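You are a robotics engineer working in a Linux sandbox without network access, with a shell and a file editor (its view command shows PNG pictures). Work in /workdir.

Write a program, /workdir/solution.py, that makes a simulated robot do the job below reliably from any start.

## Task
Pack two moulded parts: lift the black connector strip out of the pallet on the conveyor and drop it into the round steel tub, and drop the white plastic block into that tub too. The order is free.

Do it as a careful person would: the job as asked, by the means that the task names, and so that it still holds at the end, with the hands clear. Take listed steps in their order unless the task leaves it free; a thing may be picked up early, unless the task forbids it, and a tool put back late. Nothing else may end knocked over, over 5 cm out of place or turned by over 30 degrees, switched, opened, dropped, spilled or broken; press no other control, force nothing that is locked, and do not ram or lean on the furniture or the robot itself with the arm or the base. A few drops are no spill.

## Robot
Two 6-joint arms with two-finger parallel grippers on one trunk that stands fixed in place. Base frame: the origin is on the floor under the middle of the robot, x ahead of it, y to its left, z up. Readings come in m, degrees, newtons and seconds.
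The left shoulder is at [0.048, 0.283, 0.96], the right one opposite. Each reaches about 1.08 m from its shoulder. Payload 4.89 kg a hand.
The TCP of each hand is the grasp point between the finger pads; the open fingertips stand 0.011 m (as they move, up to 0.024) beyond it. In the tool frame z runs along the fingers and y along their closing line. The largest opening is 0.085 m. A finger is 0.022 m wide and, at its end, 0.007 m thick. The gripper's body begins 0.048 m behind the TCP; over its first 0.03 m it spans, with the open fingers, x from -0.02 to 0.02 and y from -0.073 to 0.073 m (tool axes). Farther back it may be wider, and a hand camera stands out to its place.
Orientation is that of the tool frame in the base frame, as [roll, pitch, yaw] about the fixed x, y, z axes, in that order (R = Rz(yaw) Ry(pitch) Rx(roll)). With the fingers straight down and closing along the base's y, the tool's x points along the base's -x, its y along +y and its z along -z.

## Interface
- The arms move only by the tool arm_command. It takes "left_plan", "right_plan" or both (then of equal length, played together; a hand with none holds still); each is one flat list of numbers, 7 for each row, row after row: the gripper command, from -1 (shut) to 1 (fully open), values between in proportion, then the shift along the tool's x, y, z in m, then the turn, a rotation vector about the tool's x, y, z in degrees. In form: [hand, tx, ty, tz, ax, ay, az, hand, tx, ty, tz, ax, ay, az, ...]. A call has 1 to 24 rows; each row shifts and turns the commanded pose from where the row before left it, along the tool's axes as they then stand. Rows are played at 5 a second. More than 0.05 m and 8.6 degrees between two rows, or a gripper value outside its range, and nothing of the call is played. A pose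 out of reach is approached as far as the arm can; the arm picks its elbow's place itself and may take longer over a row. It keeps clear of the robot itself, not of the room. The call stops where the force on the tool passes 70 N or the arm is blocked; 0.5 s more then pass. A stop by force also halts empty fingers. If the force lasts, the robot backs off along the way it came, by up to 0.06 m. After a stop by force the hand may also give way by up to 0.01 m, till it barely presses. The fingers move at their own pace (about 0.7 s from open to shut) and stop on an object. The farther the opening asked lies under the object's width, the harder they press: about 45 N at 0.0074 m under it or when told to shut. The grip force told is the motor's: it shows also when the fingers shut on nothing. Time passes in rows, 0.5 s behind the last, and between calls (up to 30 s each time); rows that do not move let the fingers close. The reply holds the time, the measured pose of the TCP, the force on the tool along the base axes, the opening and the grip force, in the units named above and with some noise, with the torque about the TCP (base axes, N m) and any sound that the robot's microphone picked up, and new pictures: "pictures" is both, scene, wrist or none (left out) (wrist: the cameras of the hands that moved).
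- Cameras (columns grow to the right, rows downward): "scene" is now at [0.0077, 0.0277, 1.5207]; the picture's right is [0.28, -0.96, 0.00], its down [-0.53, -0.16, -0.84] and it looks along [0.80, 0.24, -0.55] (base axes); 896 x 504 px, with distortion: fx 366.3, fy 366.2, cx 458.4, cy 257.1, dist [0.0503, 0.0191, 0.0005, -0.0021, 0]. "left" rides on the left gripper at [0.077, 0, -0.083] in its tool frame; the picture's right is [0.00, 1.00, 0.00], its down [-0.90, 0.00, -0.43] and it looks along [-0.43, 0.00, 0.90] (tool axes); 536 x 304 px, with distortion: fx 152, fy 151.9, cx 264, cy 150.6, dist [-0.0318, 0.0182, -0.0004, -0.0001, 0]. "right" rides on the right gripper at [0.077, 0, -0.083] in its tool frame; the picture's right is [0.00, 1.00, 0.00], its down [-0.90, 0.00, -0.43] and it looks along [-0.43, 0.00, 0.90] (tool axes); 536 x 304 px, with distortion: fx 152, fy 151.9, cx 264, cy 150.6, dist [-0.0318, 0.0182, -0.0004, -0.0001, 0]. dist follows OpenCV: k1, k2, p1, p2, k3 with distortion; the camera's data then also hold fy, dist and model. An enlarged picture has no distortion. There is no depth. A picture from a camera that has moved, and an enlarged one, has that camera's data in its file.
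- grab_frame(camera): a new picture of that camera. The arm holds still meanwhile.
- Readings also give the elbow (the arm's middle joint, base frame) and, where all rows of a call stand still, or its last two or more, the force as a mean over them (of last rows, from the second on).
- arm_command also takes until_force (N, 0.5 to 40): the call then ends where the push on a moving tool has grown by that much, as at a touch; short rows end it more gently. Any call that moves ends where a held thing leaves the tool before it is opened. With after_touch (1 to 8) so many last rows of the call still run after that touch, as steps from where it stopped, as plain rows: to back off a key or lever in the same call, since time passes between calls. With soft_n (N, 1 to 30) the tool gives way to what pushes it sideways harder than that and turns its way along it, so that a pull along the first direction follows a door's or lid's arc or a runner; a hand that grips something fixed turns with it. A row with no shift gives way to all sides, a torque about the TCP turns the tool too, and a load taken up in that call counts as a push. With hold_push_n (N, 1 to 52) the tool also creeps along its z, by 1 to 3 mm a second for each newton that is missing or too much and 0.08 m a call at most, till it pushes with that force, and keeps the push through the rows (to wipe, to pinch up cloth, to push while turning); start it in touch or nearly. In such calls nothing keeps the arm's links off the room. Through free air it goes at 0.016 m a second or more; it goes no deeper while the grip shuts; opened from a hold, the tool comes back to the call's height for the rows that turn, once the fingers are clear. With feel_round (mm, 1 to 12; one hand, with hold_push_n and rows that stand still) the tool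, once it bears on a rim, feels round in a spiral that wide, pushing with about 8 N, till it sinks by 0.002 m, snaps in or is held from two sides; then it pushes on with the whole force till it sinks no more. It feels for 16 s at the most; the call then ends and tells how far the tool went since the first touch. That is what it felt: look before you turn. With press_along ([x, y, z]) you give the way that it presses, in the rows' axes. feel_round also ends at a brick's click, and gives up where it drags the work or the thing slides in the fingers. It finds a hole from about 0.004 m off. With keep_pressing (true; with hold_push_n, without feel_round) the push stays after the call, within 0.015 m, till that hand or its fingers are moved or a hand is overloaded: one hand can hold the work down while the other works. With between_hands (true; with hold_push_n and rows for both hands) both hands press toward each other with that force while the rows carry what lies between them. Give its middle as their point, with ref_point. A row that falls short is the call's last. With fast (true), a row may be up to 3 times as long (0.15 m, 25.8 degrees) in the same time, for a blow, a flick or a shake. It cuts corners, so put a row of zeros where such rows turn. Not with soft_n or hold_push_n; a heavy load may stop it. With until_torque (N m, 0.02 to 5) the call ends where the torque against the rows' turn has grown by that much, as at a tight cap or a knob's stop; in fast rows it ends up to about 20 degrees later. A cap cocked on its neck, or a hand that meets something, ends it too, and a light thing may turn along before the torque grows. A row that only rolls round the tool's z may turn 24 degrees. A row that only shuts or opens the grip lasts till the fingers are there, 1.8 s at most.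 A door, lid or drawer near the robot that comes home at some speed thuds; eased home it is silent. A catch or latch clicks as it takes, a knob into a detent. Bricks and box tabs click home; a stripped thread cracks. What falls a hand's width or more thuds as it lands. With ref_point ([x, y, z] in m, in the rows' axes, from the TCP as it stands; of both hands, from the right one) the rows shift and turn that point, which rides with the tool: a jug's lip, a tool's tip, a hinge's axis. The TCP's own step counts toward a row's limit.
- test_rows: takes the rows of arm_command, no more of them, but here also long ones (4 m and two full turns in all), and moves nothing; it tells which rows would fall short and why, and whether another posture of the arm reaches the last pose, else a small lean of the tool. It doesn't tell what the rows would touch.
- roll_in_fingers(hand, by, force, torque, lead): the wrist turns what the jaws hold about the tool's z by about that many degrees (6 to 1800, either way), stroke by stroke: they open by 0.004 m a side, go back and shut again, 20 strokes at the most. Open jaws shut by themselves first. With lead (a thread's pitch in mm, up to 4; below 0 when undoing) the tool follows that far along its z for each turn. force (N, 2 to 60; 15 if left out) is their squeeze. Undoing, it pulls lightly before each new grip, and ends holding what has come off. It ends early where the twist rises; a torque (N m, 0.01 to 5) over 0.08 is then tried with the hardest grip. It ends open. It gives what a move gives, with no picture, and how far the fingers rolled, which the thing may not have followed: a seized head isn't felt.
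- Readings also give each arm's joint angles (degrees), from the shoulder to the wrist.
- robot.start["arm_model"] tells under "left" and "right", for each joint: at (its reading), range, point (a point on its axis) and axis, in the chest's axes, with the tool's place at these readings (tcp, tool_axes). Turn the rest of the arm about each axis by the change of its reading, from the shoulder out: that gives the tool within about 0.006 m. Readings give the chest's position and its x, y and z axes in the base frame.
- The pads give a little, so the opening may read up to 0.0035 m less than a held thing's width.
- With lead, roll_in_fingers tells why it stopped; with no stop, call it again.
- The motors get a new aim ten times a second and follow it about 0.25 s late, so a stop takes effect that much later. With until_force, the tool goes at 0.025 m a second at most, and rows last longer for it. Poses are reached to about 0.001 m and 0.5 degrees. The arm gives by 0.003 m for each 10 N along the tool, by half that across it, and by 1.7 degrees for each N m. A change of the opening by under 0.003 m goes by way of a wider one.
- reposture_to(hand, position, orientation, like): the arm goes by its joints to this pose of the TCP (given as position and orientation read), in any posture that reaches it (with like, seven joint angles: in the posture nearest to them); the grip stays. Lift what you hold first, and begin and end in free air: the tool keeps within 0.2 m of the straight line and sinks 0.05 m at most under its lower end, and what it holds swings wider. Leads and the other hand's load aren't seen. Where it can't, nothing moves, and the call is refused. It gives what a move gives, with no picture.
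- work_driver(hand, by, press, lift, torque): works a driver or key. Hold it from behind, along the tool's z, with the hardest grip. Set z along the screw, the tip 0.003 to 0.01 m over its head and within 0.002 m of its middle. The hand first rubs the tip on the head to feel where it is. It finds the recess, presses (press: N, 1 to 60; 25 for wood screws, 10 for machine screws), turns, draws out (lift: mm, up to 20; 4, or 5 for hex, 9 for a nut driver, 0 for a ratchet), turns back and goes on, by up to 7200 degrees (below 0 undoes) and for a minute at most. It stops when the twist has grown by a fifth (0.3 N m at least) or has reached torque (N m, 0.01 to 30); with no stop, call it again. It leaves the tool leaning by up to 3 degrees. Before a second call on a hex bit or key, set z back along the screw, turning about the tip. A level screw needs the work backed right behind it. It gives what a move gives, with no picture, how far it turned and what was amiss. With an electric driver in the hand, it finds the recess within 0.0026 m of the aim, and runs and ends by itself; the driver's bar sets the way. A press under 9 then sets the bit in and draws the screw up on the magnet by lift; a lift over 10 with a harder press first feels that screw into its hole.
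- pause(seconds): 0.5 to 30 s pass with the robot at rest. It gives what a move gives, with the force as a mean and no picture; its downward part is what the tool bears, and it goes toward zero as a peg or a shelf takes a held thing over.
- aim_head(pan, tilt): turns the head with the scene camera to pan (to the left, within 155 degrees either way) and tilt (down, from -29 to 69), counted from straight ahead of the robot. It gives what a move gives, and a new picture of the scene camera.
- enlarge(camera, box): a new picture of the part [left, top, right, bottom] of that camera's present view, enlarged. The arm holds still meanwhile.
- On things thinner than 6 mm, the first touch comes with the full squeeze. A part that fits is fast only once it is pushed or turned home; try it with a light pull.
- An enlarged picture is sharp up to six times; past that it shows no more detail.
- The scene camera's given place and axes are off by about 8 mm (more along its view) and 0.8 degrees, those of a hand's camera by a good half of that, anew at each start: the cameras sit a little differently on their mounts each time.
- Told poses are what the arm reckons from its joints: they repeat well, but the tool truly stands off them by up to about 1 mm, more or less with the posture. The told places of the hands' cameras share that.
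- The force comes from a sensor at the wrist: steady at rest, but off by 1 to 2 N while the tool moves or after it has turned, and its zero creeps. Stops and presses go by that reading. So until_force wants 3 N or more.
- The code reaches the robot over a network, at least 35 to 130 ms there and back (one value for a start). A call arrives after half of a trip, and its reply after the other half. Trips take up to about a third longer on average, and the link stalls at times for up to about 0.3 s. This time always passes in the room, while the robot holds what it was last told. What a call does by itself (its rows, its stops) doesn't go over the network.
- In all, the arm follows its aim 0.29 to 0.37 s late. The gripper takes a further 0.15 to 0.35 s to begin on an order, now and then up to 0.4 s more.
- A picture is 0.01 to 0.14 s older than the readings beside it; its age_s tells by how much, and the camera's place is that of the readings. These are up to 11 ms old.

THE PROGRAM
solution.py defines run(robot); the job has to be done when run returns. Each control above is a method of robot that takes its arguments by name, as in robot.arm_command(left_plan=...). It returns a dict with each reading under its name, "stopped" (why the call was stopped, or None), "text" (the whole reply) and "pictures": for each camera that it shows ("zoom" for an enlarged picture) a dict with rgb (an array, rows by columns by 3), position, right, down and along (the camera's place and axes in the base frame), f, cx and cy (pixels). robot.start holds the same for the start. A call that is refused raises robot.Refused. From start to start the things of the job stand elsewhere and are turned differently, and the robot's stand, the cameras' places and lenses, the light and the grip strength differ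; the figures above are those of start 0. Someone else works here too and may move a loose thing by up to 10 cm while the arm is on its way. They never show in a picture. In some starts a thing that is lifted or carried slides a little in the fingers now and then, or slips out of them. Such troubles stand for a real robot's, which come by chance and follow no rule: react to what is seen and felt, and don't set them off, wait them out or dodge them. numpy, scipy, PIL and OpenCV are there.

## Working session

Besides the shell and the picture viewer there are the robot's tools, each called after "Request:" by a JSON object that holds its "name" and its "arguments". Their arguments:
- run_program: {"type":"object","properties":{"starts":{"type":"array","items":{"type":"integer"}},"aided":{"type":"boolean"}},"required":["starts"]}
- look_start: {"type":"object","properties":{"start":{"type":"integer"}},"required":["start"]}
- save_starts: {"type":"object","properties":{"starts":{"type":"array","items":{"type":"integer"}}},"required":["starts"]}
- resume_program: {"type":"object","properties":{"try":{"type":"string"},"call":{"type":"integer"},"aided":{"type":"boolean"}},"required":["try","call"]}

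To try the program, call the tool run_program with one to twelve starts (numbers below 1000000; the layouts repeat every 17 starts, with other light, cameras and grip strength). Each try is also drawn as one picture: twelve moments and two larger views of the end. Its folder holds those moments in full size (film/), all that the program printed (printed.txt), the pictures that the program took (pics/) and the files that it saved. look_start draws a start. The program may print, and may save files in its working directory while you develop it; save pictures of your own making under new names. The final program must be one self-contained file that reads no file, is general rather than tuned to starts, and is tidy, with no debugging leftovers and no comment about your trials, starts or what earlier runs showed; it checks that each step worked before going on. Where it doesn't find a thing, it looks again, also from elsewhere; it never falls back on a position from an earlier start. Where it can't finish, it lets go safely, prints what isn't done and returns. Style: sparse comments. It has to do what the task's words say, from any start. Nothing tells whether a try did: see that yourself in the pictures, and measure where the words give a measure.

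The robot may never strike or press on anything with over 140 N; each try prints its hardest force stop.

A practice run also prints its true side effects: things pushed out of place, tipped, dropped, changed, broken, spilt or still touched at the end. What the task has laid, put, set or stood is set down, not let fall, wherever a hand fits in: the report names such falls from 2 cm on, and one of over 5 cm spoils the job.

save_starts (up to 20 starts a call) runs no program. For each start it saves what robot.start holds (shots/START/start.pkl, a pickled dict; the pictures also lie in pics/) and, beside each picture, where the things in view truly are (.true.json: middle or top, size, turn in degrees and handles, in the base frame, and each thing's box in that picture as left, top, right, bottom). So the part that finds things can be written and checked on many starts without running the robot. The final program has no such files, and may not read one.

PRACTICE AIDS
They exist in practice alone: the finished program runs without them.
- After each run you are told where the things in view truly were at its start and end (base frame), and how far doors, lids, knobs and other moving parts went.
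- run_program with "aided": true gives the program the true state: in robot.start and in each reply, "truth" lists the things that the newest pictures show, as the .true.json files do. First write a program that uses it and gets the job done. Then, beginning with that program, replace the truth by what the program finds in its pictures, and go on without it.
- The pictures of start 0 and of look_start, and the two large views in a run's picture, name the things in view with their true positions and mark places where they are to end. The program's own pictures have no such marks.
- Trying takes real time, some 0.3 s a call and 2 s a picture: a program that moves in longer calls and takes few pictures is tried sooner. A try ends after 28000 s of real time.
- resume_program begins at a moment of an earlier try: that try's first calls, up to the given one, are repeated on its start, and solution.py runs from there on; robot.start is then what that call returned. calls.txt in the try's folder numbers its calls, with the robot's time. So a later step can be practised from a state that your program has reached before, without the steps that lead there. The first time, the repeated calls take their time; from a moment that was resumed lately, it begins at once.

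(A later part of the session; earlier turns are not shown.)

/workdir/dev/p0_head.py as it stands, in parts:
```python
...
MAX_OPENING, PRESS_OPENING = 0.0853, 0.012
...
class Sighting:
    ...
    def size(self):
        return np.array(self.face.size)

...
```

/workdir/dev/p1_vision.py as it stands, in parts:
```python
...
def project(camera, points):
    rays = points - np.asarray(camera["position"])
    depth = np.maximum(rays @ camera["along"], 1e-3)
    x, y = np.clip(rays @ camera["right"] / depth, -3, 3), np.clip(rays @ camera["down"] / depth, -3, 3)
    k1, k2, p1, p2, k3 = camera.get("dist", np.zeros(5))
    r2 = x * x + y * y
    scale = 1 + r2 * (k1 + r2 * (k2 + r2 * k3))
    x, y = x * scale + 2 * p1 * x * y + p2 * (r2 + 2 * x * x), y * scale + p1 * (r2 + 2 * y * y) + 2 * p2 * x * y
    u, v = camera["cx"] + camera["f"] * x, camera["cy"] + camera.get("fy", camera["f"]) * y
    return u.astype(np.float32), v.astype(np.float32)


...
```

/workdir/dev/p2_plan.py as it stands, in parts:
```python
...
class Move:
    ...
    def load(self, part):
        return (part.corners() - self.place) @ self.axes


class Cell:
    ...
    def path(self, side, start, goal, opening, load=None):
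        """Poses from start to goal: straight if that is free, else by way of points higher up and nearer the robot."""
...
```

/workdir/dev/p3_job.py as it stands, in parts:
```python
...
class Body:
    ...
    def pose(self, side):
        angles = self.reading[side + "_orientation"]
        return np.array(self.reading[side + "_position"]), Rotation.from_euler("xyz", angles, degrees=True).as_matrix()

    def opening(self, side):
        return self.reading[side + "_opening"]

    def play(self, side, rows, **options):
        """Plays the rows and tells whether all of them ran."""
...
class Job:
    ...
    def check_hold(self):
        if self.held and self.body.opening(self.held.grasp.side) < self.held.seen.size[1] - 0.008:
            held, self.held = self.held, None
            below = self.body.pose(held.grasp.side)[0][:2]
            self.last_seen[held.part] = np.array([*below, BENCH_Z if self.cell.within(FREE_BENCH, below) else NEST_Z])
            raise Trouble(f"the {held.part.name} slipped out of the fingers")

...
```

```bash
cd /workdir/runs; cat > /workdir/dev/brief.sh <<'EOF'
#!/bin/bash
# brief log around troubles
grep -v -e "-- \[" "$1/log.txt" | sed -e 's/; the commanded pose.*\(measured one\|as far along as t\)//' -e "s/[('\")]//g" | grep -B${2:-3} -A${3:-8} -e "^[a-z]" | cut -c1-190
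EOF
chmod +x /workdir/dev/brief.sh; for r in 008_start42 008_start43; do echo == $r; /workdir/dev/brief.sh $r 2 6; done
```

```text
== 008_start42
   50.0 r 1 [0.7564, -0.4305, 0.8231] 0.05 [-0.6, -0.4, -0.1]  
   54.0 r 6 [0.7569, -0.4298, 0.8973] 0.0 [0.4, -0.1, 0.0] stopped in row 6 right hand: the held thing left the tool 
white block: the white block slipped out of the fingers
   55.8 r 5 [0.8091, -0.4306, 0.9963] 0.0 [0.3, -0.5, -0.3]  
   57.8 r 1 [0.8094, -0.4302, 0.9962] 0.0852 [0.7, -0.9, 0.0]  
      truth [strip, [0.843, 0.391, 0.987], -180.0, 0, tub, [0.69, -0.197, 0.838], -141.0, 0, block, [0.76, -0.429, 0.811], -171.0, 0]
      T v09 [ 0.687 -0.2  ] err 4
      F v09 block holes 0.5 0.022 sup 0.800 score 0.74 OK [ 0.758 -0.43   0.811] err [2 0 0] yaw 0
   60.6 r 1 [0.8094, -0.4302, 0.9962] 0.0763 [0.9, -0.8, 0.5]  
--
   122.7 l 6 [0.6864, -0.1999, 0.8929] 0.0 [-0.9, 0.5, -0.5] stopped in row 5 left hand: the held thing left the tool 
   124.1 l 3 [0.6865, -0.2, 0.9341] 0.0 [-0.4, 0.0, -0.3]  
connector strip: the connector strip slipped out of the fingers
   126.7 l 9 [0.7046, -0.2169, 1.0013] 0.0 [-1.1, -0.1, 0.5]  
   128.7 l 1 [0.7047, -0.2169, 1.0015] 0.0848 [-0.7, 0.0, 0.9]  
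      truth [strip, [0.686, -0.158, 0.811], -174.0, 180, tub, [0.69, -0.197, 0.838], -141.0, 0, block, [0.692, -0.201, 0.815], -171.0, 0]
      T v18 [ 0.687 -0.197] err 3
      F v18 strip tabs 0 0.015 sup 0.800 score 0.80 OK [ 0.678 -0.157  0.808] err [ 8 -1 -3] yaw 0
   135.4 l 24 [0.502, 0.4346, 1.1584] 0.0848 [-0.5, 0.8, -0.7]  
   137.3 l 6 [0.4509, 0.6008, 1.1984] 0.0848 [-0.5, 0.6, -1.0]  
white block: in the tub
connector strip: in the tub
      mounts [array[-1. ,  0. ,  1.8], array[-4.,  0., -2.]]
== 008_start43
   55.0 r 6 [0.967, -0.212, 0.9168] 0.052 [-0.6, 0.5, -2.0]  
   57.4 r 21 [0.8996, -0.1294, 0.9259] 0.0 [0.9, 0.5, -1.3] stopped in row 9 right hand: the held thing left the tool 
white block: the white block slipped out of the fingers
   60.5 r 12 [0.896, -0.1308, 1.0043] 0.0 [1.8, 3.1, -0.6]  
   62.1 r 1 [0.8959, -0.1306, 1.0042] 0.0852 [1.6, 3.0, -1.1]  
      truth [strip, [0.892, 0.391, 0.987], -180.0, 0, tub, [0.855, 0.161, 0.838], 133.0, 0, block, [0.93, -0.216, 0.811], -74.0, 0]
      T v09 [0.849 0.155] err 9
      F v09 block holes 0.5 0.022 sup 0.800 score 0.77 OK [ 0.931 -0.216  0.811] err [1 1 0] yaw 0
   64.1 r 1 [0.8959, -0.1306, 1.0042] 0.0764 [1.3, 3.0, -0.9]  
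--
   124.2 l 1 [0.8917, 0.391, 1.0095] 0.0304 [0.2, 0.1, -0.4]  
   127.6 l 4 [0.892, 0.3913, 1.0689] 0.0 [0.4, 0.2, 0.2] stopped in row 4 left hand: the held thing left the tool 
connector strip: the connector strip slipped out of the fingers
   129.2 l 4 [0.9166, 0.3908, 1.112] 0.0 [0.0, 1.3, 0.5]  
   131.5 l 1 [0.9167, 0.3908, 1.112] 0.0852 [-0.3, 1.3, 0.1]  
      truth [strip, [0.893, 0.391, 0.987], -179.0, 0, tub, [0.855, 0.161, 0.838], 133.0, 0, block, [0.857, 0.161, 0.815], -119.0, 0]
      T v17 [0.855 0.163] err 2
      F v17 strip tabs 0 0.015 sup 0.980 score 0.79 OK [0.892 0.39  0.988] err [1 1 1] yaw 1
   134.6 l 1 [0.9167, 0.3908, 1.1121] 0.0559 [-0.2, 1.2, 0.1]  
--
      F v21 strip tabs 0 0.015 sup 0.825 score 0.68 OK [0.847 0.159 0.833] err [8 0 0] yaw 0
   167.5 l 23 [0.45, 0.5999, 1.2006] 0.0848 [-0.7, 0.0, 2.2]  
white block: in the tub
connector strip: in the tub
      mounts [array[-0.,  3.,  2.], array[ 4.9,  2. , -0.9]]
```

```bash
cd /workdir/runs; for r in 008_start31 008_start44; do echo == $r; /workdir/dev/brief.sh $r 3 6; done; cat 00[78]_start*/log.txt | awk '/^      T .* err/{print $NF}' | sort -n | uniq -c | tr '\n' ';'; grep -c "T v.. None" 00[78]_start*/log.txt | tr '\n' ' '
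```

```text
== 008_start31
   61.5 l 6 [0.8235, -0.1261, 0.8235] 0.0764 [0.2, -0.1, 0.0]  
      truth [strip, [0.893, 0.341, 0.987], -180.0, 0, tub, [0.817, 0.108, 0.838], -166.0, 0, block, [0.814, -0.033, 0.811], 125.0, 0]
   64.0 l 7 [0.8238, -0.1252, 0.9148] 0.0764 [-0.2, -0.7, -0.2]  
white block: the fingers missed the white block
   65.9 l 5 [0.8223, -0.1265, 1.0138] 0.0764 [0.0, -1.5, 0.4]  
   67.3 l 1 [0.8223, -0.1265, 1.014] 0.0852 [0.0, -1.6, 0.3]  
      T v09 [0.814 0.105] err 4
      F v09 block holes 0.5 0.022 sup 0.800 score 0.72 OK [ 0.813 -0.035  0.811] err [-1  2  0] yaw 0
   70.1 r 1 [0.4495, -0.6001, 1.1974] 0.076 [0.3, 3.4, 2.3]  
   75.7 l 24 [0.515, 0.4694, 1.1686] 0.0852 [1.2, -9.3, -0.4]  
--
   90.4 r 1 [0.8149, -0.0354, 0.8241] 0.0764 [0.5, -0.2, 0.4]  
   92.7 r 1 [0.8151, -0.0354, 0.8241] 0.05 [0.5, -0.3, 0.4]  
   95.9 r 7 [0.815, -0.0364, 0.8783] 0.0 [-0.1, 0.4, -0.5] stopped in row 6 right hand: the held thing left the tool 
white block: the white block slipped out of the fingers
   99.7 r 15 [0.8367, -0.0248, 1.0018] 0.0 [-0.2, -3.0, -2.3]  
   101.8 r 1 [0.8367, -0.0248, 1.0019] 0.0852 [-0.9, -2.6, -2.0]  
      truth [strip, [0.893, 0.341, 0.987], -180.0, 0, tub, [0.817, 0.108, 0.838], -166.0, 0, block, [0.815, -0.029, 0.811], 138.0, 0]
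      T v12 [0.812 0.107] err 5
      F v12 block holes 0.5 0.022 sup 0.800 score 0.77 OK [ 0.812 -0.029  0.811] err [2 2 0] yaw 0
   104.8 r 1 [0.8367, -0.0248, 1.0019] 0.076 [-0.5, -2.8, -2.0]  
--
      T v21 [0.818 0.11 ] err 2
      F v21 strip tabs 0 0.015 sup 0.825 score 0.71 OK [0.812 0.098 0.833] err [9 2 0] yaw 0
   194.3 l 23 [0.4505, 0.6006, 1.1998] 0.0852 [0.7, -3.4, -0.7]  
white block: in the tub
connector strip: in the tub
      mounts [array[ 2.,  3., -4.], array[ 0.2, -4. , -9.2]]
== 008_start44
   58.6 l 1 [0.6201, -0.1062, 0.8227] 0.0764 [-0.8, 0.4, -0.2]  
   60.9 l 1 [0.6201, -0.1062, 0.8226] 0.0499 [-0.6, 0.0, -0.4]  
   64.0 l 6 [0.62, -0.1055, 0.8752] 0.0 [-0.7, -0.2, 1.2] stopped in row 5 left hand: the held thing left the tool 
white block: the white block slipped out of the fingers
   68.2 l 17 [0.6578, -0.1412, 0.9951] 0.0 [-4.4, -2.9, -0.5]  
   70.2 l 1 [0.6578, -0.1411, 0.9951] 0.0853 [-4.2, -3.1, -0.1]  
      truth [strip, [0.842, 0.391, 0.987], -180.0, 0, tub, [0.878, 0.177, 0.838], 12.0, 0, block, [0.627, -0.106, 0.811], -115.0, 0]
      T v09 [0.879 0.177] err 1
      F v09 block holes 0.5 0.022 sup 0.800 score 0.78 OK [ 0.628 -0.103  0.811] err [-2 -1  0] yaw -1
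   72.6 l 1 [0.6578, -0.1411, 0.9952] 0.0764 [-4.6, -3.1, -0.3]  
--
   82.7 l 1 [0.6272, -0.1036, 0.8229] 0.0759 [0.0, 0.0, -0.1]  
   84.9 l 1 [0.6277, -0.1038, 0.8222] 0.0504 [0.3, 0.7, 0.3]  
   88.3 l 7 [0.6277, -0.1039, 0.8833] 0.0 [0.5, -0.2, 0.0] stopped in row 6 left hand: the held thing left the tool 
white block: the white block slipped out of the fingers
   92.4 l 16 [0.6656, -0.1397, 0.996] 0.0 [-3.3, -3.5, -1.2]  
   94.4 l 1 [0.6656, -0.1397, 0.996] 0.0853 [-3.9, -2.8, -0.9]  
      truth [strip, [0.842, 0.391, 0.987], -180.0, 0, tub, [0.878, 0.177, 0.838], 12.0, 0, block, [0.629, -0.107, 0.811], -108.0, 0]
      T v12 [0.879 0.177] err 1
      F v12 block holes 0.5 0.022 sup 0.800 score 0.76 OK [ 0.63  -0.105  0.811] err [-2  0  0] yaw 0
   96.8 l 1 [0.6656, -0.1397, 0.996] 0.0764 [-3.8, -3.3, -0.8]  
--
      T v21 [0.878 0.18 ] err 3
      F v21 strip tabs 0 0.015 sup 0.825 score 0.72 OK [0.886 0.178 0.833] err [-7 -2  0] yaw -1
   171.3 l 22 [0.4508, 0.6011, 1.1994] 0.0853 [3.1, 2.6, -0.2]  
white block: in the tub
connector strip: in the tub
      mounts [array[ 6., -4., -4.], array[  1.7,   1. , -10.2]]
     16 1;     31 2;     24 3;     28 4;     20 5;     15 6;      6 7;      3 8;      4 9;      1 10;      2 11;      1 12;      2 13;      2 14;      4 15;      1 17;      1 19;      2 21;      1 26;      1 30;      1 44;      1 53;007_start17/log.txt:0 007_start22/log.txt:0 007_start23/log.txt:0 007_start26/log.txt:1 007_start27/log.txt:1 007_start28/log.txt:1 007_start29/log.txt:0 007_start30/log.txt:0 008_start31/log.txt:0 008_start32/log.txt:1 008_start33/log.txt:1 008_start35/log.txt:0 008_start36/log.txt:0 008_start37/log.txt:0 008_start38/log.txt:0 008_start41/log.txt:0 008_start42/log.txt:1 008_start43/log.txt:1 008_start44/log.txt:1 008_start45/log.txt:1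 
```

```bash
cd /workdir/dev; cat > d_drop.py <<'EOF'


# dev: fault injection, lets the part go somewhere along a carry
_rng = np.random.default_rng()
_budget = {"white block": 1, "connector strip": 1}
_travel = Job.travel
def _dropping_travel(self, side, place, axes):
    if self.load(side) is not None and _budget[self.held.part.name] > 0 and np.linalg.norm(place - self.body.pose(side)[0]) > 0.1:
        _budget[self.held.part.name] -= 1
        b = self.body
        poses = self.cell.path(side, b.pose(side), (place, axes), b.opening(side), self.load(side))
        k = int(_rng.integers(0, max(1, int(len(poses) * 0.8))))
        p, a = b.pose(side); rows = []
        for i, (p1, a1) in enumerate(poses[:k + 3]):
            g = -1 if i < k else 2 * (self.held.seen.size[1] + 0.02) / MAX_OPENING - 1
            rows.append([g, *(p1 - p) @ a, *Rotation.from_matrix(a.T @ a1).as_rotvec(True)]); p, a = p1, a1
        for i in range(0, len(rows), 24):
            b.reading = b.robot.arm_command(**{side + "_plan": [float(v) for r in rows[i:i + 24] for v in r]})
        b.play(side, [np.zeros(6)] * 2)
        self.check_hold()
    _travel(self, side, place, axes)
Job.travel = _dropping_travel
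EOF
cat p0_head.py p1_vision.py p2_plan.py p3_job.py d_spy.py d_drop.py > ../solution.py
```

```text
(no output)
```

Request:
{"name": "run_program", "arguments": {"starts": [51,52,53,54,55,56,57,58,60,61,62,63], "aided": true}}

```text
start 51: the program ran to its end; ended at 233 s after 103 calls; force stops 0; side effects: none; picture: runs/009_start51/film.png
truly, at the start (base frame, m): connector strip middle [0.893, 0.391, 0.987], turned -180.0 degrees; steel rinse tub middle [0.84, 0.108, 0.838], turned 173.0 degrees; white nylon block middle [0.914, -0.08, 0.811], turned 164.0 degrees
truly, at the end (base frame, m): connector strip middle [0.839, 0.265, 0.815], turned 170.0 degrees; steel rinse tub middle [0.842, 0.117, 0.838], turned 172.0 degrees; white nylon block middle [0.838, 0.114, 0.815], turned 158.0 degrees; pressure knob middle [0.725, 0.685, 0.878], turned to 120.0 degrees (shut 0.0, open 240.0)
truly, parts that move: pressure knob turns from 0 (shut) to 240 (open) degrees: 120 at the start, 120 to 120 on the way, 120 at the end; emergency stop slides from 0 (shut) to 8 (open) mm: 0 at the start, 0 to 0 on the way, 0 at the end; speed dial turns from 0 (shut) to 180 (open) degrees: 90 at the start, 90 to 90 on the way, 90 at the end; index pin switch turns from 0 (shut) to 90 (open) degrees: 0 at the start, 0 to 0 on the way, 0 at the end; air valve turns from 0 (shut) to 90 (open) degrees: 90 at the start, 90 to 90 on the way, 90 at the end; belt direction switch turns from 0 (shut) to 90 (open) degrees: 90 at the start, 90 to 90 on the way, 90 at the end; gauge needle turns from 0 (shut) to 270 (open) degrees: 135 at the start, 135 to 135 on the way, 135 at the end
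white block: the white block slipped out of the fingers
white block: the fingers missed the white block
white block: the white block slipped out of the fingers
connector strip: the connector strip slipped out of the fingers
white block: in the tub
connector strip: NOT in the tub

start 52: the program ran to its end; ended at 218 s after 104 calls; force stops 0; side effects: none; picture: runs/009_start52/film.png
truly, at the start (base frame, m): connector strip middle [0.892, 0.391, 0.987], turned -180.0 degrees; steel rinse tub middle [0.862, 0.157, 0.838], turned -19.0 degrees; white nylon block middle [0.871, -0.117, 0.811], turned 140.0 degrees
truly, at the end (base frame, m): connector strip middle [0.865, 0.158, 0.833], turned -179.0 degrees; steel rinse tub middle [0.865, 0.159, 0.838], turned -18.0 degrees; white nylon block middle [0.877, 0.17, 0.815], turned 116.0 degrees; pressure knob middle [0.725, 0.686, 0.878], turned to 120.0 degrees (shut 0.0, open 240.0)
truly, parts that move: pressure knob turns from 0 (shut) to 240 (open) degrees: 120 at the start, 120 to 120 on the way, 120 at the end; emergency stop slides from 0 (shut) to 8 (open) mm: 0 at the start, 0 to 0 on the way, 0 at the end; speed dial turns from 0 (shut) to 180 (open) degrees: 90 at the start, 90 to 90 on the way, 90 at the end; index pin switch turns from 0 (shut) to 90 (open) degrees: 0 at the start, 0 to 0 on the way, 0 at the end; air valve turns from 0 (shut) to 90 (open) degrees: 90 at the start, 90 to 90 on the way, 90 at the end; belt direction switch turns from 0 (shut) to 90 (open) degrees: 90 at the start, 90 to 90 on the way, 90 at the end; gauge needle turns from 0 (shut) to 270 (open) degrees: 135 at the start, 135 to 135 on the way, 135 at the end
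white block: the fingers missed the white block
white block: the white block slipped out of the fingers
white block: the white block slipped out of the fingers
white block: the white block slipped out of the fingers
connector strip: the connector strip slipped out of the fingers
connector strip: the connector strip slipped out of the fingers
white block: in the tub
connector strip: in the tub

start 53: the program ran to its end; ended at 201 s after 93 calls; force stops 0; side effects: none; picture: runs/009_start53/film.png
truly, at the start (base frame, m): connector strip middle [0.843, 0.191, 0.987], turned -180.0 degrees; steel rinse tub middle [0.72, -0.132, 0.838], turned 78.0 degrees; white nylon block middle [0.728, -0.321, 0.811], turned 76.0 degrees
truly, at the end (base frame, m): connector strip middle [0.712, -0.138, 0.833], turned -174.0 degrees; steel rinse tub middle [0.72, -0.132, 0.838], turned 78.0 degrees; white nylon block middle [0.72, -0.138, 0.815], turned -158.0 degrees; air valve middle [0.675, 0.585, 0.874], turned to 90.0 degrees (shut 0.0, open 90.0); pressure knob middle [0.675, 0.485, 0.878], turned to 120.0 degrees (shut 0.0, open 240.0)
truly, parts that move: air valve turns from 0 (shut) to 90 (open) degrees: 90 at the start, 90 to 90 on the way, 90 at the end; pressure knob turns from 0 (shut) to 240 (open) degrees: 120 at the start, 120 to 120 on the way, 120 at the end; emergency stop slides from 0 (shut) to 8 (open) mm: 0 at the start, 0 to 0 on the way, 0 at the end; right end switch plunger slides from 0 (shut) to 4 (open) mm: -0 at the start, -0 to -0 on the way, -0 at the end; speed dial turns from 0 (shut) to 180 (open) degrees: 90 at the start, 90 to 90 on the way, 90 at the end; index pin switch turns from 0 (shut)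 to 90 (open) degrees: 0 at the start, 0 to 0 on the way, 0 at the end; belt direction switch turns from 0 (shut) to 90 (open) degrees: 90 at the start, 90 to 90 on the way, 90 at the end; gauge needle turns from 0 (shut) to 270 (open) degrees: 135 at the start, 135 to 135 on the way, 135 at the end
white block: the white block slipped out of the fingers
white block: the white block is no longer where it was
connector strip: the connector strip slipped out of the fingers
white block: in the tub
connector strip: in the tub

start 54: the program ran to its end; ended at 217 s after 83 calls; force stops 0; side effects: nylon block on the floor; picture: runs/009_start54/film.png
truly, at the start (base frame, m): connector strip middle [0.892, 0.341, 0.987], turned -180.0 degrees; steel rinse tub middle [0.907, 0.01, 0.838], turned 118.0 degrees; white nylon block middle [0.673, -0.148, 0.811], turned 91.0 degrees
truly, at the end (base frame, m): connector strip middle [0.903, 0.006, 0.811], turned 179.0 degrees; steel rinse tub middle [0.907, 0.01, 0.838], turned 119.0 degrees; white nylon block middle [0.361, -0.177, 0.011], turned 143.0 degrees; pressure knob middle [0.725, 0.636, 0.878], turned to 120.0 degrees (shut 0.0, open 240.0); air valve middle [0.725, 0.735, 0.874], turned to 90.0 degrees (shut 0.0, open 90.0)
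truly, parts that move: pressure knob turns from 0 (shut) to 240 (open) degrees: 120 at the start, 120 to 120 on the way, 120 at the end; air valve turns from 0 (shut) to 90 (open) degrees: 90 at the start, 90 to 90 on the way, 90 at the end; emergency stop slides from 0 (shut) to 8 (open) mm: 0 at the start, 0 to 0 on the way, 0 at the end; speed dial turns from 0 (shut) to 180 (open) degrees: 90 at the start, 90 to 90 on the way, 90 at the end; index pin switch turns from 0 (shut) to 90 (open) degrees: 0 at the start, 0 to 0 on the way, 0 at the end; belt direction switch turns from 0 (shut) to 90 (open) degrees: 90 at the start, 90 to 90 on the way, 90 at the end; gauge needle turns from 0 (shut) to 270 (open) degrees: 135 at the start, 135 to 135 on the way, 135 at the end; right end switch plunger slides from 0 (shut) to 4 (open) mm: -0 at the start, -0 to -0 on the way, -0 at the end
white block: the white block slipped out of the fingers
connector strip: the connector strip slipped out of the fingers
white block: NOT in the tub
connector strip: in the tub

start 55: the program ran to its end; ended at 200 s after 81 calls; force stops 0; side effects: none; picture: runs/009_start55/film.png
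truly, at the start (base frame, m): connector strip middle [0.843, 0.291, 0.987], turned -180.0 degrees; steel rinse tub middle [0.745, 0.036, 0.838], turned -38.0 degrees; white nylon block middle [0.886, -0.287, 0.811], turned 77.0 degrees
truly, at the end (base frame, m): connector strip middle [0.748, 0.025, 0.833], turned 23.0 degrees; steel rinse tub middle [0.745, 0.036, 0.838], turned -38.0 degrees; white nylon block middle [0.746, 0.035, 0.815], turned -104.0 degrees; pressure knob middle [0.675, 0.585, 0.878], turned to 120.0 degrees (shut 0.0, open 240.0); air valve middle [0.675, 0.685, 0.874], turned to 90.0 degrees (shut 0.0, open 90.0)
truly, parts that move: pressure knob turns from 0 (shut) to 240 (open) degrees: 120 at the start, 120 to 120 on the way, 120 at the end; air valve turns from 0 (shut) to 90 (open) degrees: 90 at the start, 90 to 90 on the way, 90 at the end; emergency stop slides from 0 (shut) to 8 (open) mm: 0 at the start, 0 to 0 on the way, 0 at the end; speed dial turns from 0 (shut) to 180 (open) degrees: 90 at the start, 90 to 90 on the way, 90 at the end; index pin switch turns from 0 (shut) to 90 (open) degrees: 0 at the start, 0 to 0 on the way, 0 at the end; belt direction switch turns from 0 (shut) to 90 (open) degrees: 90 at the start, 90 to 90 on the way, 90 at the end; gauge needle turns from 0 (shut) to 270 (open) degrees: 135 at the start, 135 to 135 on the way, 135 at the end
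white block: the white block slipped out of the fingers
white block: the white block slipped out of the fingers
connector strip: the connector strip slipped out of the fingers
white block: in the tub
connector strip: in the tub

start 56: the program ran to its end; ended at 181 s after 84 calls; force stops 0; side effects: none; picture: runs/009_start56/film.png
truly, at the start (base frame, m): connector strip middle [0.893, 0.391, 0.987], turned -180.0 degrees; steel rinse tub middle [0.927, 0.06, 0.838], turned 112.0 degrees; white nylon block middle [0.901, -0.29, 0.811], turned -100.0 degrees
truly, at the end (base frame, m): connector strip middle [0.924, 0.062, 0.833], turned 175.0 degrees; steel rinse tub middle [0.927, 0.06, 0.838], turned 112.0 degrees; white nylon block middle [0.926, 0.062, 0.815], turned -150.0 degrees; pressure knob middle [0.725, 0.685, 0.878], turned to 120.0 degrees (shut 0.0, open 240.0)
truly, parts that move: pressure knob turns from 0 (shut) to 240 (open) degrees: 120 at the start, 120 to 120 on the way, 120 at the end; emergency stop slides from 0 (shut) to 8 (open) mm: 0 at the start, 0 to 0 on the way, 0 at the end; speed dial turns from 0 (shut) to 180 (open) degrees: 90 at the start, 90 to 90 on the way, 90 at the end; index pin switch turns from 0 (shut) to 90 (open) degrees: 0 at the start, 0 to 0 on the way, 0 at the end; air valve turns from 0 (shut) to 90 (open) degrees: 90 at the start, 90 to 90 on the way, 90 at the end; gauge needle turns from 0 (shut) to 270 (open) degrees: 135 at the start, 135 to 135 on the way, 135 at the end; belt direction switch turns from 0 (shut) to 90 (open) degrees: 90 at the start, 90 to 90 on the way, 90 at the end
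white block: the white block slipped out of the fingers
connector strip: the connector strip slipped out of the fingers
white block: in the tub
connector strip: in the tub

start 57: the program ran to its end; ended at 183 s after 88 calls; force stops 0; side effects: none; picture: runs/009_start57/film.png
truly, at the start (base frame, m): connector strip middle [0.893, 0.391, 0.987], turned -180.0 degrees; steel rinse tub middle [0.945, 0.194, 0.838], turned -25.0 degrees; white nylon block middle [0.962, -0.145, 0.811], turned -143.0 degrees
truly, at the end (base frame, m): connector strip middle [0.948, 0.189, 0.833], turned -129.0 degrees; steel rinse tub middle [0.945, 0.194, 0.838], turned -25.0 degrees; white nylon block middle [0.941, 0.196, 0.815], turned -37.0 degrees; pressure knob middle [0.725, 0.685, 0.878], turned to 120.0 degrees (shut 0.0, open 240.0)
truly, parts that move: pressure knob turns from 0 (shut) to 240 (open) degrees: 120 at the start, 120 to 120 on the way, 120 at the end; emergency stop slides from 0 (shut) to 8 (open) mm: 0 at the start, 0 to 0 on the way, 0 at the end; speed dial turns from 0 (shut) to 180 (open) degrees: 90 at the start, 90 to 90 on the way, 90 at the end; index pin switch turns from 0 (shut) to 90 (open) degrees: 0 at the start, 0 to 0 on the way, 0 at the end; air valve turns from 0 (shut) to 90 (open) degrees: 90 at the start, 90 to 90 on the way, 90 at the end; gauge needle turns from 0 (shut) to 270 (open) degrees: 135 at the start, 135 to 135 on the way, 135 at the end; right end switch plunger slides from 0 (shut) to 4 (open) mm: -0 at the start, -0 to -0 on the way, -0 at the end
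white block: the fingers missed the white block
white block: the white block slipped out of the fingers
connector strip: the connector strip slipped out of the fingers
white block: in the tub
connector strip: in the tub

start 58: the program ran to its end; ended at 206 s after 86 calls; force stops 0; side effects: none; picture: runs/009_start58/film.png
truly, at the start (base frame, m): connector strip middle [0.893, 0.341, 0.987], turned -180.0 degrees; steel rinse tub middle [0.912, 0.173, 0.838], turned -104.0 degrees; white nylon block middle [0.845, -0.239, 0.811], turned -129.0 degrees
truly, at the end (base frame, m): connector strip middle [0.909, 0.177, 0.841], turned 4.0 degrees; steel rinse tub middle [0.912, 0.172, 0.838], turned -104.0 degrees; white nylon block middle [0.919, 0.17, 0.815], turned -40.0 degrees; pressure knob middle [0.725, 0.635, 0.878], turned to 120.0 degrees (shut 0.0, open 240.0); air valve middle [0.725, 0.735, 0.874], turned to 90.0 degrees (shut 0.0, open 90.0)
truly, parts that move: pressure knob turns from 0 (shut) to 240 (open) degrees: 120 at the start, 120 to 120 on the way, 120 at the end; air valve turns from 0 (shut) to 90 (open) degrees: 90 at the start, 90 to 90 on the way, 90 at the end; emergency stop slides from 0 (shut) to 8 (open) mm: 0 at the start, 0 to 0 on the way, 0 at the end; right end switch plunger slides from 0 (shut) to 4 (open) mm: -0 at the start, -0 to -0 on the way, -0 at the end; speed dial turns from 0 (shut) to 180 (open) degrees: 90 at the start, 90 to 90 on the way, 90 at the end; index pin switch turns from 0 (shut) to 90 (open) degrees: 0 at the start, 0 to 0 on the way, 0 at the end; belt direction switch turns from 0 (shut) to 90 (open) degrees: 90 at the start, 90 to 90 on the way, 90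 at the end; gauge needle turns from 0 (shut) to 270 (open) degrees: 135 at the start, 135 to 135 on the way, 135 at the end
white block: the fingers missed the white block
white block: the white block slipped out of the fingers
connector strip: the connector strip slipped out of the fingers
white block: in the tub
connector strip: in the tub

start 60: the program ran to its end; ended at 474 s after 165 calls; force stops 0; side effects: none; picture: runs/009_start60/film.png
truly, at the start (base frame, m): connector strip middle [0.893, 0.391, 0.987], turned -180.0 degrees; steel rinse tub middle [0.855, 0.161, 0.838], turned 133.0 degrees; white nylon block middle [0.968, -0.211, 0.811], turned -79.0 degrees
truly, at the end (base frame, m): connector strip middle [0.893, 0.331, 0.807], turned 136.0 degrees; steel rinse tub middle [0.855, 0.161, 0.838], turned 133.0 degrees; white nylon block middle [0.859, 0.163, 0.829], turned 28.0 degrees; pressure knob middle [0.725, 0.685, 0.878], turned to 120.0 degrees (shut 0.0, open 240.0)
truly, parts that move: pressure knob turns from 0 (shut) to 240 (open) degrees: 120 at the start, 120 to 120 on the way, 120 at the end; emergency stop slides from 0 (shut) to 8 (open) mm: 0 at the start, 0 to 0 on the way, 0 at the end; speed dial turns from 0 (shut) to 180 (open) degrees: 90 at the start, 90 to 90 on the way, 90 at the end; index pin switch turns from 0 (shut) to 90 (open) degrees: 0 at the start, 0 to 0 on the way, 0 at the end; air valve turns from 0 (shut) to 90 (open) degrees: 90 at the start, 90 to 90 on the way, 90 at the end; belt direction switch turns from 0 (shut) to 90 (open) degrees: 90 at the start, 90 to 90 on the way, 90 at the end; gauge needle turns from 0 (shut) to 270 (open) degrees: 135 at the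 start, 135 to 135 on the way, 135 at the end
white block: the white block slipped out of the fingers
connector strip: the connector strip slipped out of the fingers
connector strip: no hand gets at the connector strip
connector strip: no hand gets at the connector strip
connector strip: no hand gets at the connector strip
connector strip: no hand gets at the connector strip
connector strip: no hand gets at the connector strip
connector strip: no hand gets at the connector strip
connector strip: no hand gets at the connector strip
connector strip: no hand gets at the connector strip
connector strip: no hand gets at the connector strip
white block: let go in the tub, but not made out there
connector strip: NOT in the tub

start 61: the program ran to its end; ended at 336 s after 133 calls; force stops 0; side effects: none; picture: runs/009_start61/film.png
truly, at the start (base frame, m): connector strip middle [0.842, 0.391, 0.987], turned -180.0 degrees; steel rinse tub middle [0.878, 0.177, 0.838], turned 12.0 degrees; white nylon block middle [0.621, -0.104, 0.811], turned -110.0 degrees
truly, at the end (base frame, m): connector strip middle [0.948, 0.247, 0.807], turned -42.0 degrees; steel rinse tub middle [0.878, 0.177, 0.838], turned 12.0 degrees; white nylon block middle [0.88, 0.178, 0.815], turned 93.0 degrees; pressure knob middle [0.675, 0.686, 0.878], turned to 120.0 degrees (shut 0.0, open 240.0); air valve middle [0.675, 0.785, 0.874], turned to 90.0 degrees (shut 0.0, open 90.0)
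truly, parts that move: pressure knob turns from 0 (shut) to 240 (open) degrees: 120 at the start, 120 to 120 on the way, 120 at the end; air valve turns from 0 (shut) to 90 (open) degrees: 90 at the start, 90 to 90 on the way, 90 at the end; emergency stop slides from 0 (shut) to 8 (open) mm: 0 at the start, 0 to 0 on the way, 0 at the end; speed dial turns from 0 (shut) to 180 (open) degrees: 90 at the start, 90 to 90 on the way, 90 at the end; gauge needle turns from 0 (shut) to 270 (open) degrees: 135 at the start, 135 to 135 on the way, 135 at the end; index pin switch turns from 0 (shut) to 90 (open) degrees: 0 at the start, 0 to 0 on the way, 0 at the end; belt direction switch turns from 0 (shut) to 90 (open) degrees: 90 at the start, 90 to 90 on the way, 90 at the end
white block: the white block slipped out of the fingers
connector strip: the connector strip slipped out of the fingers
connector strip: no hand gets at the connector strip
connector strip: no hand gets at the connector strip
connector strip: no hand gets at the connector strip
connector strip: no hand gets at the connector strip
connector strip: no hand gets at the connector strip
connector strip: no hand gets at the connector strip
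connector strip: no hand gets at the connector strip
connector strip: no hand gets at the connector strip
connector strip: no hand gets at the connector strip
white block: in the tub
connector strip: NOT in the tub

start 62: the program ran to its end; ended at 305 s after 147 calls; force stops 0; side effects: none; picture: runs/009_start62/film.png
truly, at the start (base frame, m): connector strip middle [0.893, 0.291, 0.987], turned -180.0 degrees; steel rinse tub middle [0.783, 0.069, 0.838], turned 47.0 degrees; white nylon block middle [0.924, -0.273, 0.811], turned -119.0 degrees
truly, at the end (base frame, m): connector strip middle [0.779, 0.077, 0.833], turned -116.0 degrees; steel rinse tub middle [0.78, 0.076, 0.838], turned 48.0 degrees; white nylon block middle [0.777, 0.074, 0.815], turned -54.0 degrees; pressure knob middle [0.725, 0.585, 0.878], turned to 120.0 degrees (shut 0.0, open 240.0); air valve middle [0.725, 0.685, 0.874], turned to 90.0 degrees (shut 0.0, open 90.0)
truly, parts that move: pressure knob turns from 0 (shut) to 240 (open) degrees: 120 at the start, 120 to 120 on the way, 120 at the end; air valve turns from 0 (shut) to 90 (open) degrees: 90 at the start, 90 to 90 on the way, 90 at the end; emergency stop slides from 0 (shut) to 8 (open) mm: 0 at the start, 0 to 0 on the way, 0 at the end; speed dial turns from 0 (shut) to 180 (open) degrees: 90 at the start, 90 to 90 on the way, 90 at the end; right end switch plunger slides from 0 (shut) to 4 (open) mm: -0 at the start, -0 to -0 on the way, -0 at the end; index pin switch turns from 0 (shut) to 90 (open) degrees: 0 at the start, 0 to 0 on the way, 0 at the end; gauge needle turns from 0 (shut) to 270 (open) degrees: 135 at the start, 135 to 135 on the way, 135 at the end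; belt direction switch turns from 0 (shut) to 90 (open) degrees: 90 at the start, 90 to 90 on the way, 90 at the end
white block: the white block slipped out of the fingers
white block: the fingers missed the white block
white block: the white block slipped out of the fingers
connector strip: the connector strip slipped out of the fingers
connector strip: the fingers missed the connector strip
connector strip: the fingers missed the connector strip
connector strip: the fingers missed the connector strip
connector strip: the fingers missed the connector strip
connector strip: the fingers missed the connector strip
white block: in the tub
connector strip: in the tub

start 63: the program ran to its end; ended at 200 s after 91 calls; force stops 0; side effects: none; picture: runs/009_start63/film.png
truly, at the start (base frame, m): connector strip middle [0.892, 0.341, 0.987], turned -180.0 degrees; steel rinse tub middle [0.908, 0.04, 0.838], turned 15.0 degrees; white nylon block middle [0.896, -0.209, 0.811], turned 179.0 degrees
truly, at the end (base frame, m): connector strip middle [0.913, 0.032, 0.833], turned -56.0 degrees; steel rinse tub middle [0.913, 0.034, 0.838], turned 15.0 degrees; white nylon block middle [0.916, 0.036, 0.815], turned -155.0 degrees; pressure knob middle [0.725, 0.636, 0.878], turned to 120.0 degrees (shut 0.0, open 240.0); air valve middle [0.725, 0.735, 0.874], turned to 90.0 degrees (shut 0.0, open 90.0)
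truly, parts that move: pressure knob turns from 0 (shut) to 240 (open) degrees: 120 at the start, 120 to 120 on the way, 120 at the end; air valve turns from 0 (shut) to 90 (open) degrees: 90 at the start, 90 to 90 on the way, 90 at the end; emergency stop slides from 0 (shut) to 8 (open) mm: 0 at the start, 0 to 0 on the way, 0 at the end; speed dial turns from 0 (shut) to 180 (open) degrees: 90 at the start, 90 to 90 on the way, 90 at the end; index pin switch turns from 0 (shut) to 90 (open) degrees: 0 at the start, 0 to 0 on the way, 0 at the end; gauge needle turns from 0 (shut) to 270 (open) degrees: 135 at the start, 135 to 135 on the way, 135 at the end; belt direction switch turns from 0 (shut) to 90 (open) degrees: 90 at the start, 90 to 90 on the way, 90 at the end
white block: the fingers missed the white block
white block: the white block slipped out of the fingers
connector strip: the connector strip slipped out of the fingers
white block: in the tub
connector strip: in the tub
```

```bash
cd /workdir/runs; /workdir/dev/brief.sh 009_start54 6 3 | head -12; echo; grep -A14 "strip slipped" 009_start51/log.txt | cut -c1-180; grep plain 009_start51/log.txt | sort -k10 -r | head -8 | cut -c1-150; echo; grep -B12 -A3 "strip: the fingers missed" 009_start62/log.txt | head -40| cut -c1-220
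```

```text
      F v08 block holes 0.5 0.022 sup 0.800 score 0.66 OK [ 0.672 -0.148  0.811] err [0 1 0] yaw 0
   66.0 l 1 [0.6722, -0.1466, 0.8229] 0.0763 [0.4, 0.0, -0.2]  
   68.2 l 1 [0.6722, -0.1465, 0.823] 0.05 [0.6, 1.0, 0.0]  
   72.6 l 6 [0.6721, -0.1468, 0.9116] 0.05 [0.2, -1.3, -1.8]  
   74.3 l 4 [0.6851, -0.0923, 0.9177] 0.0703 [-1.1, -0.8, 0.0]  [heard: thud, thud]
   76.5 l 2 [0.6853, -0.0923, 0.9176] 0.0 [-0.3, -0.8, -0.4]  [heard: thud]
white block: the white block slipped out of the fingers
   78.7 l 7 [0.7263, -0.1249, 0.9954] 0.0 [-0.4, -1.4, 0.2]  
   80.5 l 1 [0.7263, -0.1257, 0.9954] 0.0851 [0.0, -2.1, 1.0]  
      truth [strip, [0.892, 0.341, 0.987], -180.0, 0, tub, [0.907, 0.01, 0.838], 118.0, 0, block, [0.361, -0.177, 0.011], 143.0, 0]
--
      F v24 strip tabs 0 0.015 sup 0.980 score 0.79 OK [0.894 0.342 0.988] err [-2 -1  1] yaw 1

connector strip: the connector strip slipped out of the fingers
   173.9 l 5 [0.8689, 0.1483, 1.0017] 0.0 [-1.5, 0.5, 0.0]  
   175.8 l 1 [0.8688, 0.1483, 1.0018] 0.0853 [-1.8, 0.7, 0.0]  
      truth [('strip', [0.839, 0.265, 0.815], 170.0, 90), ('tub', [0.842, 0.117, 0.838], 172.0, 0), ('block', [0.838, 0.114, 0.815], 158.0, 0)]
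      T v25 [0.84  0.117] err 2
      F v25 strip tabs 0 0.015 sup 0.800 score 0.27 -- [0.855 0.127 0.808] err [-39 133  -7] yaw -12
      F v25 strip tabs 0 0.015 sup 0.980 score 0.15 -- [0.923 0.318 0.988] err [-73 -67 173] yaw -34
      F v25 strip tabs 0 0.015 sup 0.825 score 0.26 -- [0.845 0.133 0.833] err [-29 129  18] yaw -12
   182.5 l 23 [0.45, 0.599, 1.2016] 0.0853 [2.8, 1.5, 2.6]  
      F v26 strip tabs 0 0.015 sup 0.800 score 0.23 -- [0.877 0.144 0.808] err [-58 113  -7] yaw -11
      F v26 strip tabs 0 0.015 sup 0.980 score 0.26 -- [0.888 0.316 0.988] err [-40 -59 173] yaw 17
      F v26 strip tabs 0 0.015 sup 0.825 score 0.26 -- [0.846 0.139 0.833] err [-28 123  18] yaw -11
   191.3 l 23 [0.8627, 0.1067, 0.9974] 0.0853 [-1.5, 1.1, 0.5]  
      T v27 [0.84  0.117] err 2
      F v27 strip tabs 0 0.015 sup 0.800 score 0.27 -- [0.856 0.13  0.808] err [-40 130  -7] yaw -12
      F v35 strip plain -1 0.03 sup 0.800 score 0.57 -- [0.837 0.265 0.815] err [2 1 0] yaw 0
      F v32 strip plain -1 0.03 sup 0.800 score 0.52 -- [1.024 0.235 0.815] err [-187   -3    0] yaw -72
      F v35 strip plain -1 0.03 sup 0.825 score 0.52 -- [0.844 0.15  0.84 ] err [-25 112  25] yaw -11
      F v33 strip plain -1 0.015 sup 0.800 score 0.52 -- [0.836 0.267 0.808] err [ 3 -2 -7] yaw 0
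      F v33 strip plain -1 0.03 sup 0.800 score 0.51 -- [0.834 0.251 0.815] err [ 2 14  0] yaw -1
      F v32 strip plain -1 0.015 sup 0.800 score 0.49 -- [0.836 0.266 0.808] err [ 3  0 -7] yaw 0
      F v35 strip plain -1 0.015 sup 0.800 score 0.48 -- [0.834 0.263 0.808] err [ 4  3 -7] yaw 0
      F v34 strip plain -1 0.03 sup 0.800 score 0.45 -- [0.846 0.203 0.815] err [-18  60   0] yaw 3

      truth [('strip', [0.876, 0.254, 0.99], -161.0, 6), ('tub', [0.78, 0.076, 0.838], 48.0, 0), ('block', [0.777, 0.074, 0.815], -54.0, 0)]
      T v24 [0.782 0.077] err 2
      F v24 strip tabs 0 0.015 sup 0.800 score 0.28 -- [0.874 0.193 0.808] err [  22   57 -182] yaw -21
      F v24 strip tabs 0 0.015 sup 0.980 score 0.73 OK [0.878 0.253 0.988] err [-1  1 -2] yaw 0
      F v24 strip tabs 0 0.015 sup 0.825 score 0.26 -- [0.792 0.095 0.833] err [ 131  123 -157] yaw -72
   192.4 l 1 [0.8896, 0.2329, 1.1122] 0.0564 [-1.4, 0.4, -0.4]  
   194.8 l 8 [0.877, 0.2528, 1.0691] 0.0564 [1.4, 0.0, 0.0]  
      F v25 strip tabs 0 0.015 sup 0.800 score 0.24 -- [0.872 0.217 0.808] err [  16   33 -182] yaw -22
      F v25 strip tabs 0 0.015 sup 0.980 score 0.68 OK [0.879 0.254 0.988] err [-2  1 -2] yaw 0
   198.6 l 4 [0.8777, 0.254, 1.0097] 0.0564 [-0.1, -0.1, 0.4]  
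      F v26 strip tabs 0 0.015 sup 0.980 score 0.51 OK [0.858 0.247 0.988] err [20  1 -2] yaw -1
   200.5 l 4 [0.8779, 0.2528, 1.0691] 0.0564 [0.1, 0.0, -0.1]  
connector strip: the fingers missed the connector strip
   203.2 l 8 [0.9018, 0.2483, 1.115] 0.0564 [-2.8, 0.1, -0.2]  
   204.8 l 1 [0.9021, 0.2482, 1.1159] 0.0851 [-3.0, 0.3, 0.1]  
      T v27 [0.783 0.077] err 3
      F v27 strip tabs 0 0.015 sup 0.800 score 0.28 -- [1.056 0.182 0.808] err [-146  126 -182] yaw -20
      F v27 strip tabs 0 0.015 sup 0.980 score 0.73 OK [0.877 0.252 0.988] err [ 0  2 -2] yaw 0
      F v27 strip tabs 0 0.015 sup 0.825 score 0.28 -- [0.793 0.095 0.833] err [ 130  123 -157] yaw -72
   208.0 l 1 [0.9021, 0.2482, 1.1159] 0.0564 [-2.9, 0.1, -0.2]  
   210.4 l 8 [0.8771, 0.2524, 1.0689] 0.0564 [-0.2, 0.3, 0.5]  
      F v28 strip tabs 0 0.015 sup 0.800 score 0.24 -- [0.872 0.21  0.808] err [  18   40 -182] yaw -20
      F v28 strip tabs 0 0.015 sup 0.980 score 0.67 OK [0.879 0.254 0.988] err [-2  1 -2] yaw 0
   214.2 l 4 [0.8767, 0.2524, 1.0088] 0.0564 [0.0, -0.5, -0.2]  
      F v29 strip tabs 0 0.015 sup 0.980 score 0.53 OK [0.858 0.247 0.988] err [20  1 -2] yaw -1
   216.3 l 5 [0.8768, 0.2534, 1.0698] 0.0564 [-0.2, -0.2, -0.6]  
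connector strip: the fingers missed the connector strip
   218.8 l 8 [0.9015, 0.2471, 1.1155] 0.0564 [-3.1, -0.1, -0.6]  
   220.2 l 1 [0.9016, 0.2473, 1.1155] 0.0851 [-2.9, -0.3, -0.3]  
      T v30 [0.782 0.077] err 3
      F v30 strip tabs 0 0.015 sup 0.800 score 0.29 -- [1.054 0.184 0.808] err [-146  124 -182] yaw -18
      F v30 strip tabs 0 0.015 sup 0.980 score 0.73 OK [0.877 0.252 0.988] err [ 0  2 -2] yaw 0
      F v30 strip tabs 0 0.015 sup 0.825 score 0.28 -- [0.793 0.094 0.833] err [ 130  124 -157] yaw -73
   223.5 l 1 [0.9016, 0.2473, 1.1155] 0.0564 [-2.7, -0.4, 0.0]  
   226.0 l 8 [0.8771, 0.2517, 1.0689] 0.0564 [0.1, -0.4, -0.1]  
      F v31 strip tabs 0 0.015 sup 0.800 score 0.27 -- [0.873 0.21  0.808] err [  17   41 -182] yaw -20
      F v31 strip tabs 0 0.015 sup 0.980 score 0.68 OK [0.879 0.254 0.988] err [-2  1 -2] yaw 0
   229.7 l 4 [0.8771, 0.2527, 1.0096] 0.0564 [0.1, -0.1, 0.1]  
      F v32 strip tabs 0 0.015 sup 0.980 score 0.51 OK [0.858 0.247 0.988] err [20  1 -2] yaw -1
   231.7 l 4 [0.8762, 0.2532, 1.0688] 0.0564 [0.2, -0.3, -0.2]  
```

View /workdir/runs/009_start61/film.png

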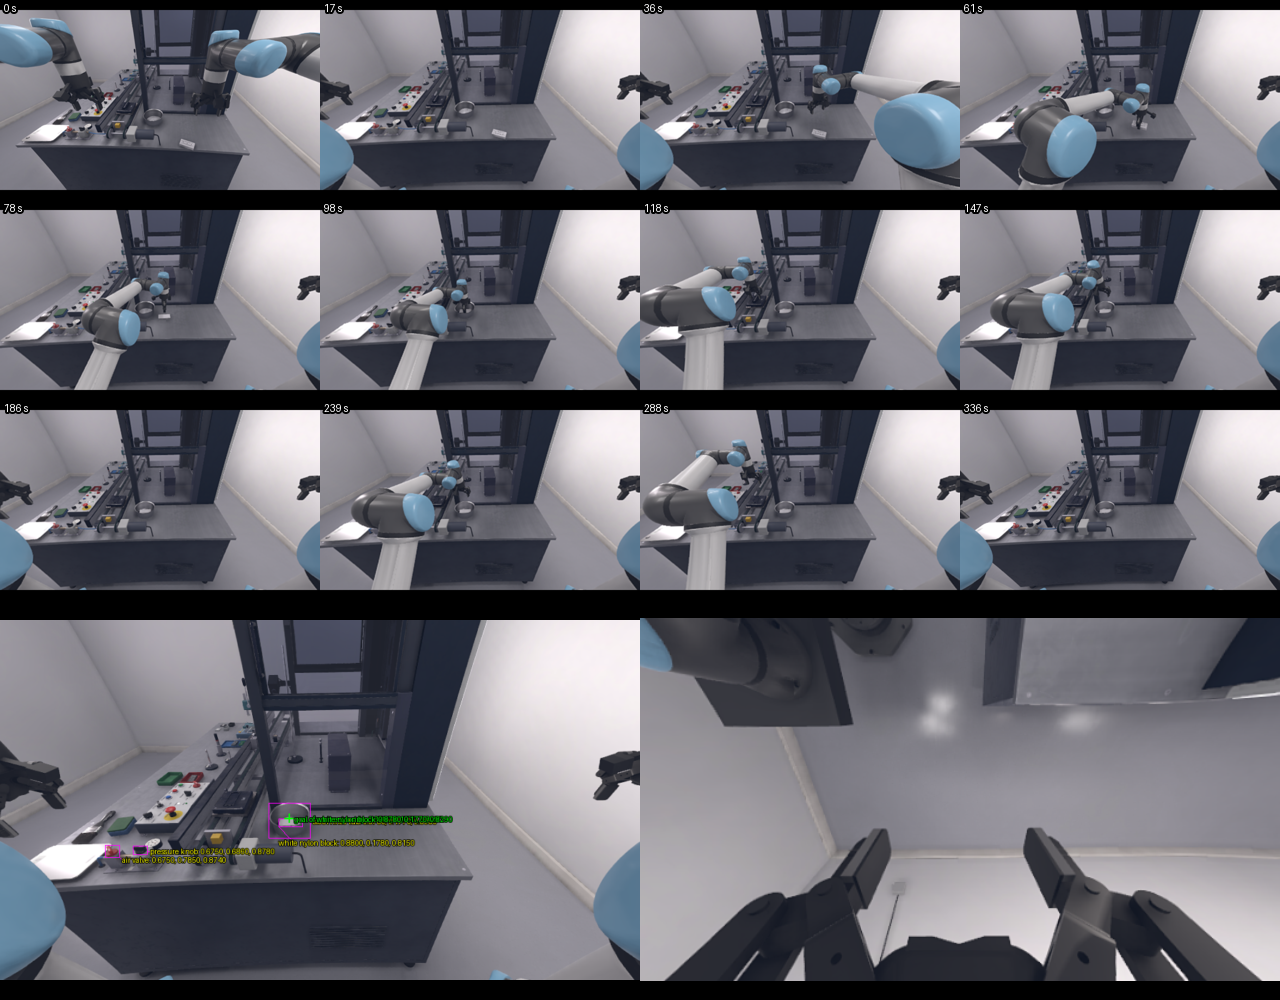

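```bash
cd /workdir/dev; cat > t_tip.py <<'EOF'
import pickle,glob,sys
exec(open('p0_head.py').read()+open('p1_vision.py').read()+open('p2_plan.py').read())
ims=[]
for run in sys.argv[1:]:
    seen={}
    for f in sorted(glob.glob(run+'/v*.pkl')):
        d=pickle.load(open(f,'rb')); v=d['view']
        if 'hand' not in v: continue
        for n in ('block','strip'):
            t=d['truth'][n]; c=np.array(t['centre'])
            if (30<t['tilt']<150 or (n=='block' and t['tilt']>150) or (n=='strip' and run[-2:] in('60','61') and c[2]<.81)) and c[2]<0.87:
                u,w=project(v,c); dist=np.linalg.norm(c-v['position'])
                if 60<u<476 and 50<w<220 and dist<0.4 and seen.get(n,0)<2:
                    seen[n]=seen.get(n,0)+1
                    im=cv2.getRectSubPix(np.array(v['rgb'],np.uint8),(130,130),(float(u),float(w)))
                    im=cv2.resize(im[...,::-1],None,fx=2,fy=2,interpolation=cv2.INTER_CUBIC); cv2.putText(im,f"{run[-2:]} {f[-7:-4]} {n} {t['tilt']}",(3,15),0,0.5,(0,0,255),1); ims.append(im)
while len(ims)%6: ims.append(ims[0]*0)
cv2.imwrite('/tmp/a.png',np.vstack([np.hstack(ims[i:i+6]) for i in range(0,len(ims),6)]))
EOF
python t_tip.py ../runs/009_start*; grep "plain.*OK" ../runs/009_start*/log.txt | cut -c14-150 | awk '!s[$1 $4 $7]++'
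```

```text
tart58/log.txt:      F v26 strip plain -1 0.03 sup 0.825 score 0.63 OK [0.908 0.174 0.84 ] err [-1 -3 -1] yaw -1
tart58/log.txt:      F v28 strip plain -1 0.015 sup 0.825 score 0.58 OK [0.911 0.173 0.833] err [ 2 -4 -8] yaw 1
tart60/log.txt:      F v16 block plain 0.5 0.05 sup 0.800 score 0.77 OK [0.874 0.006 0.825] err [ 0 -1  0] yaw 0
```

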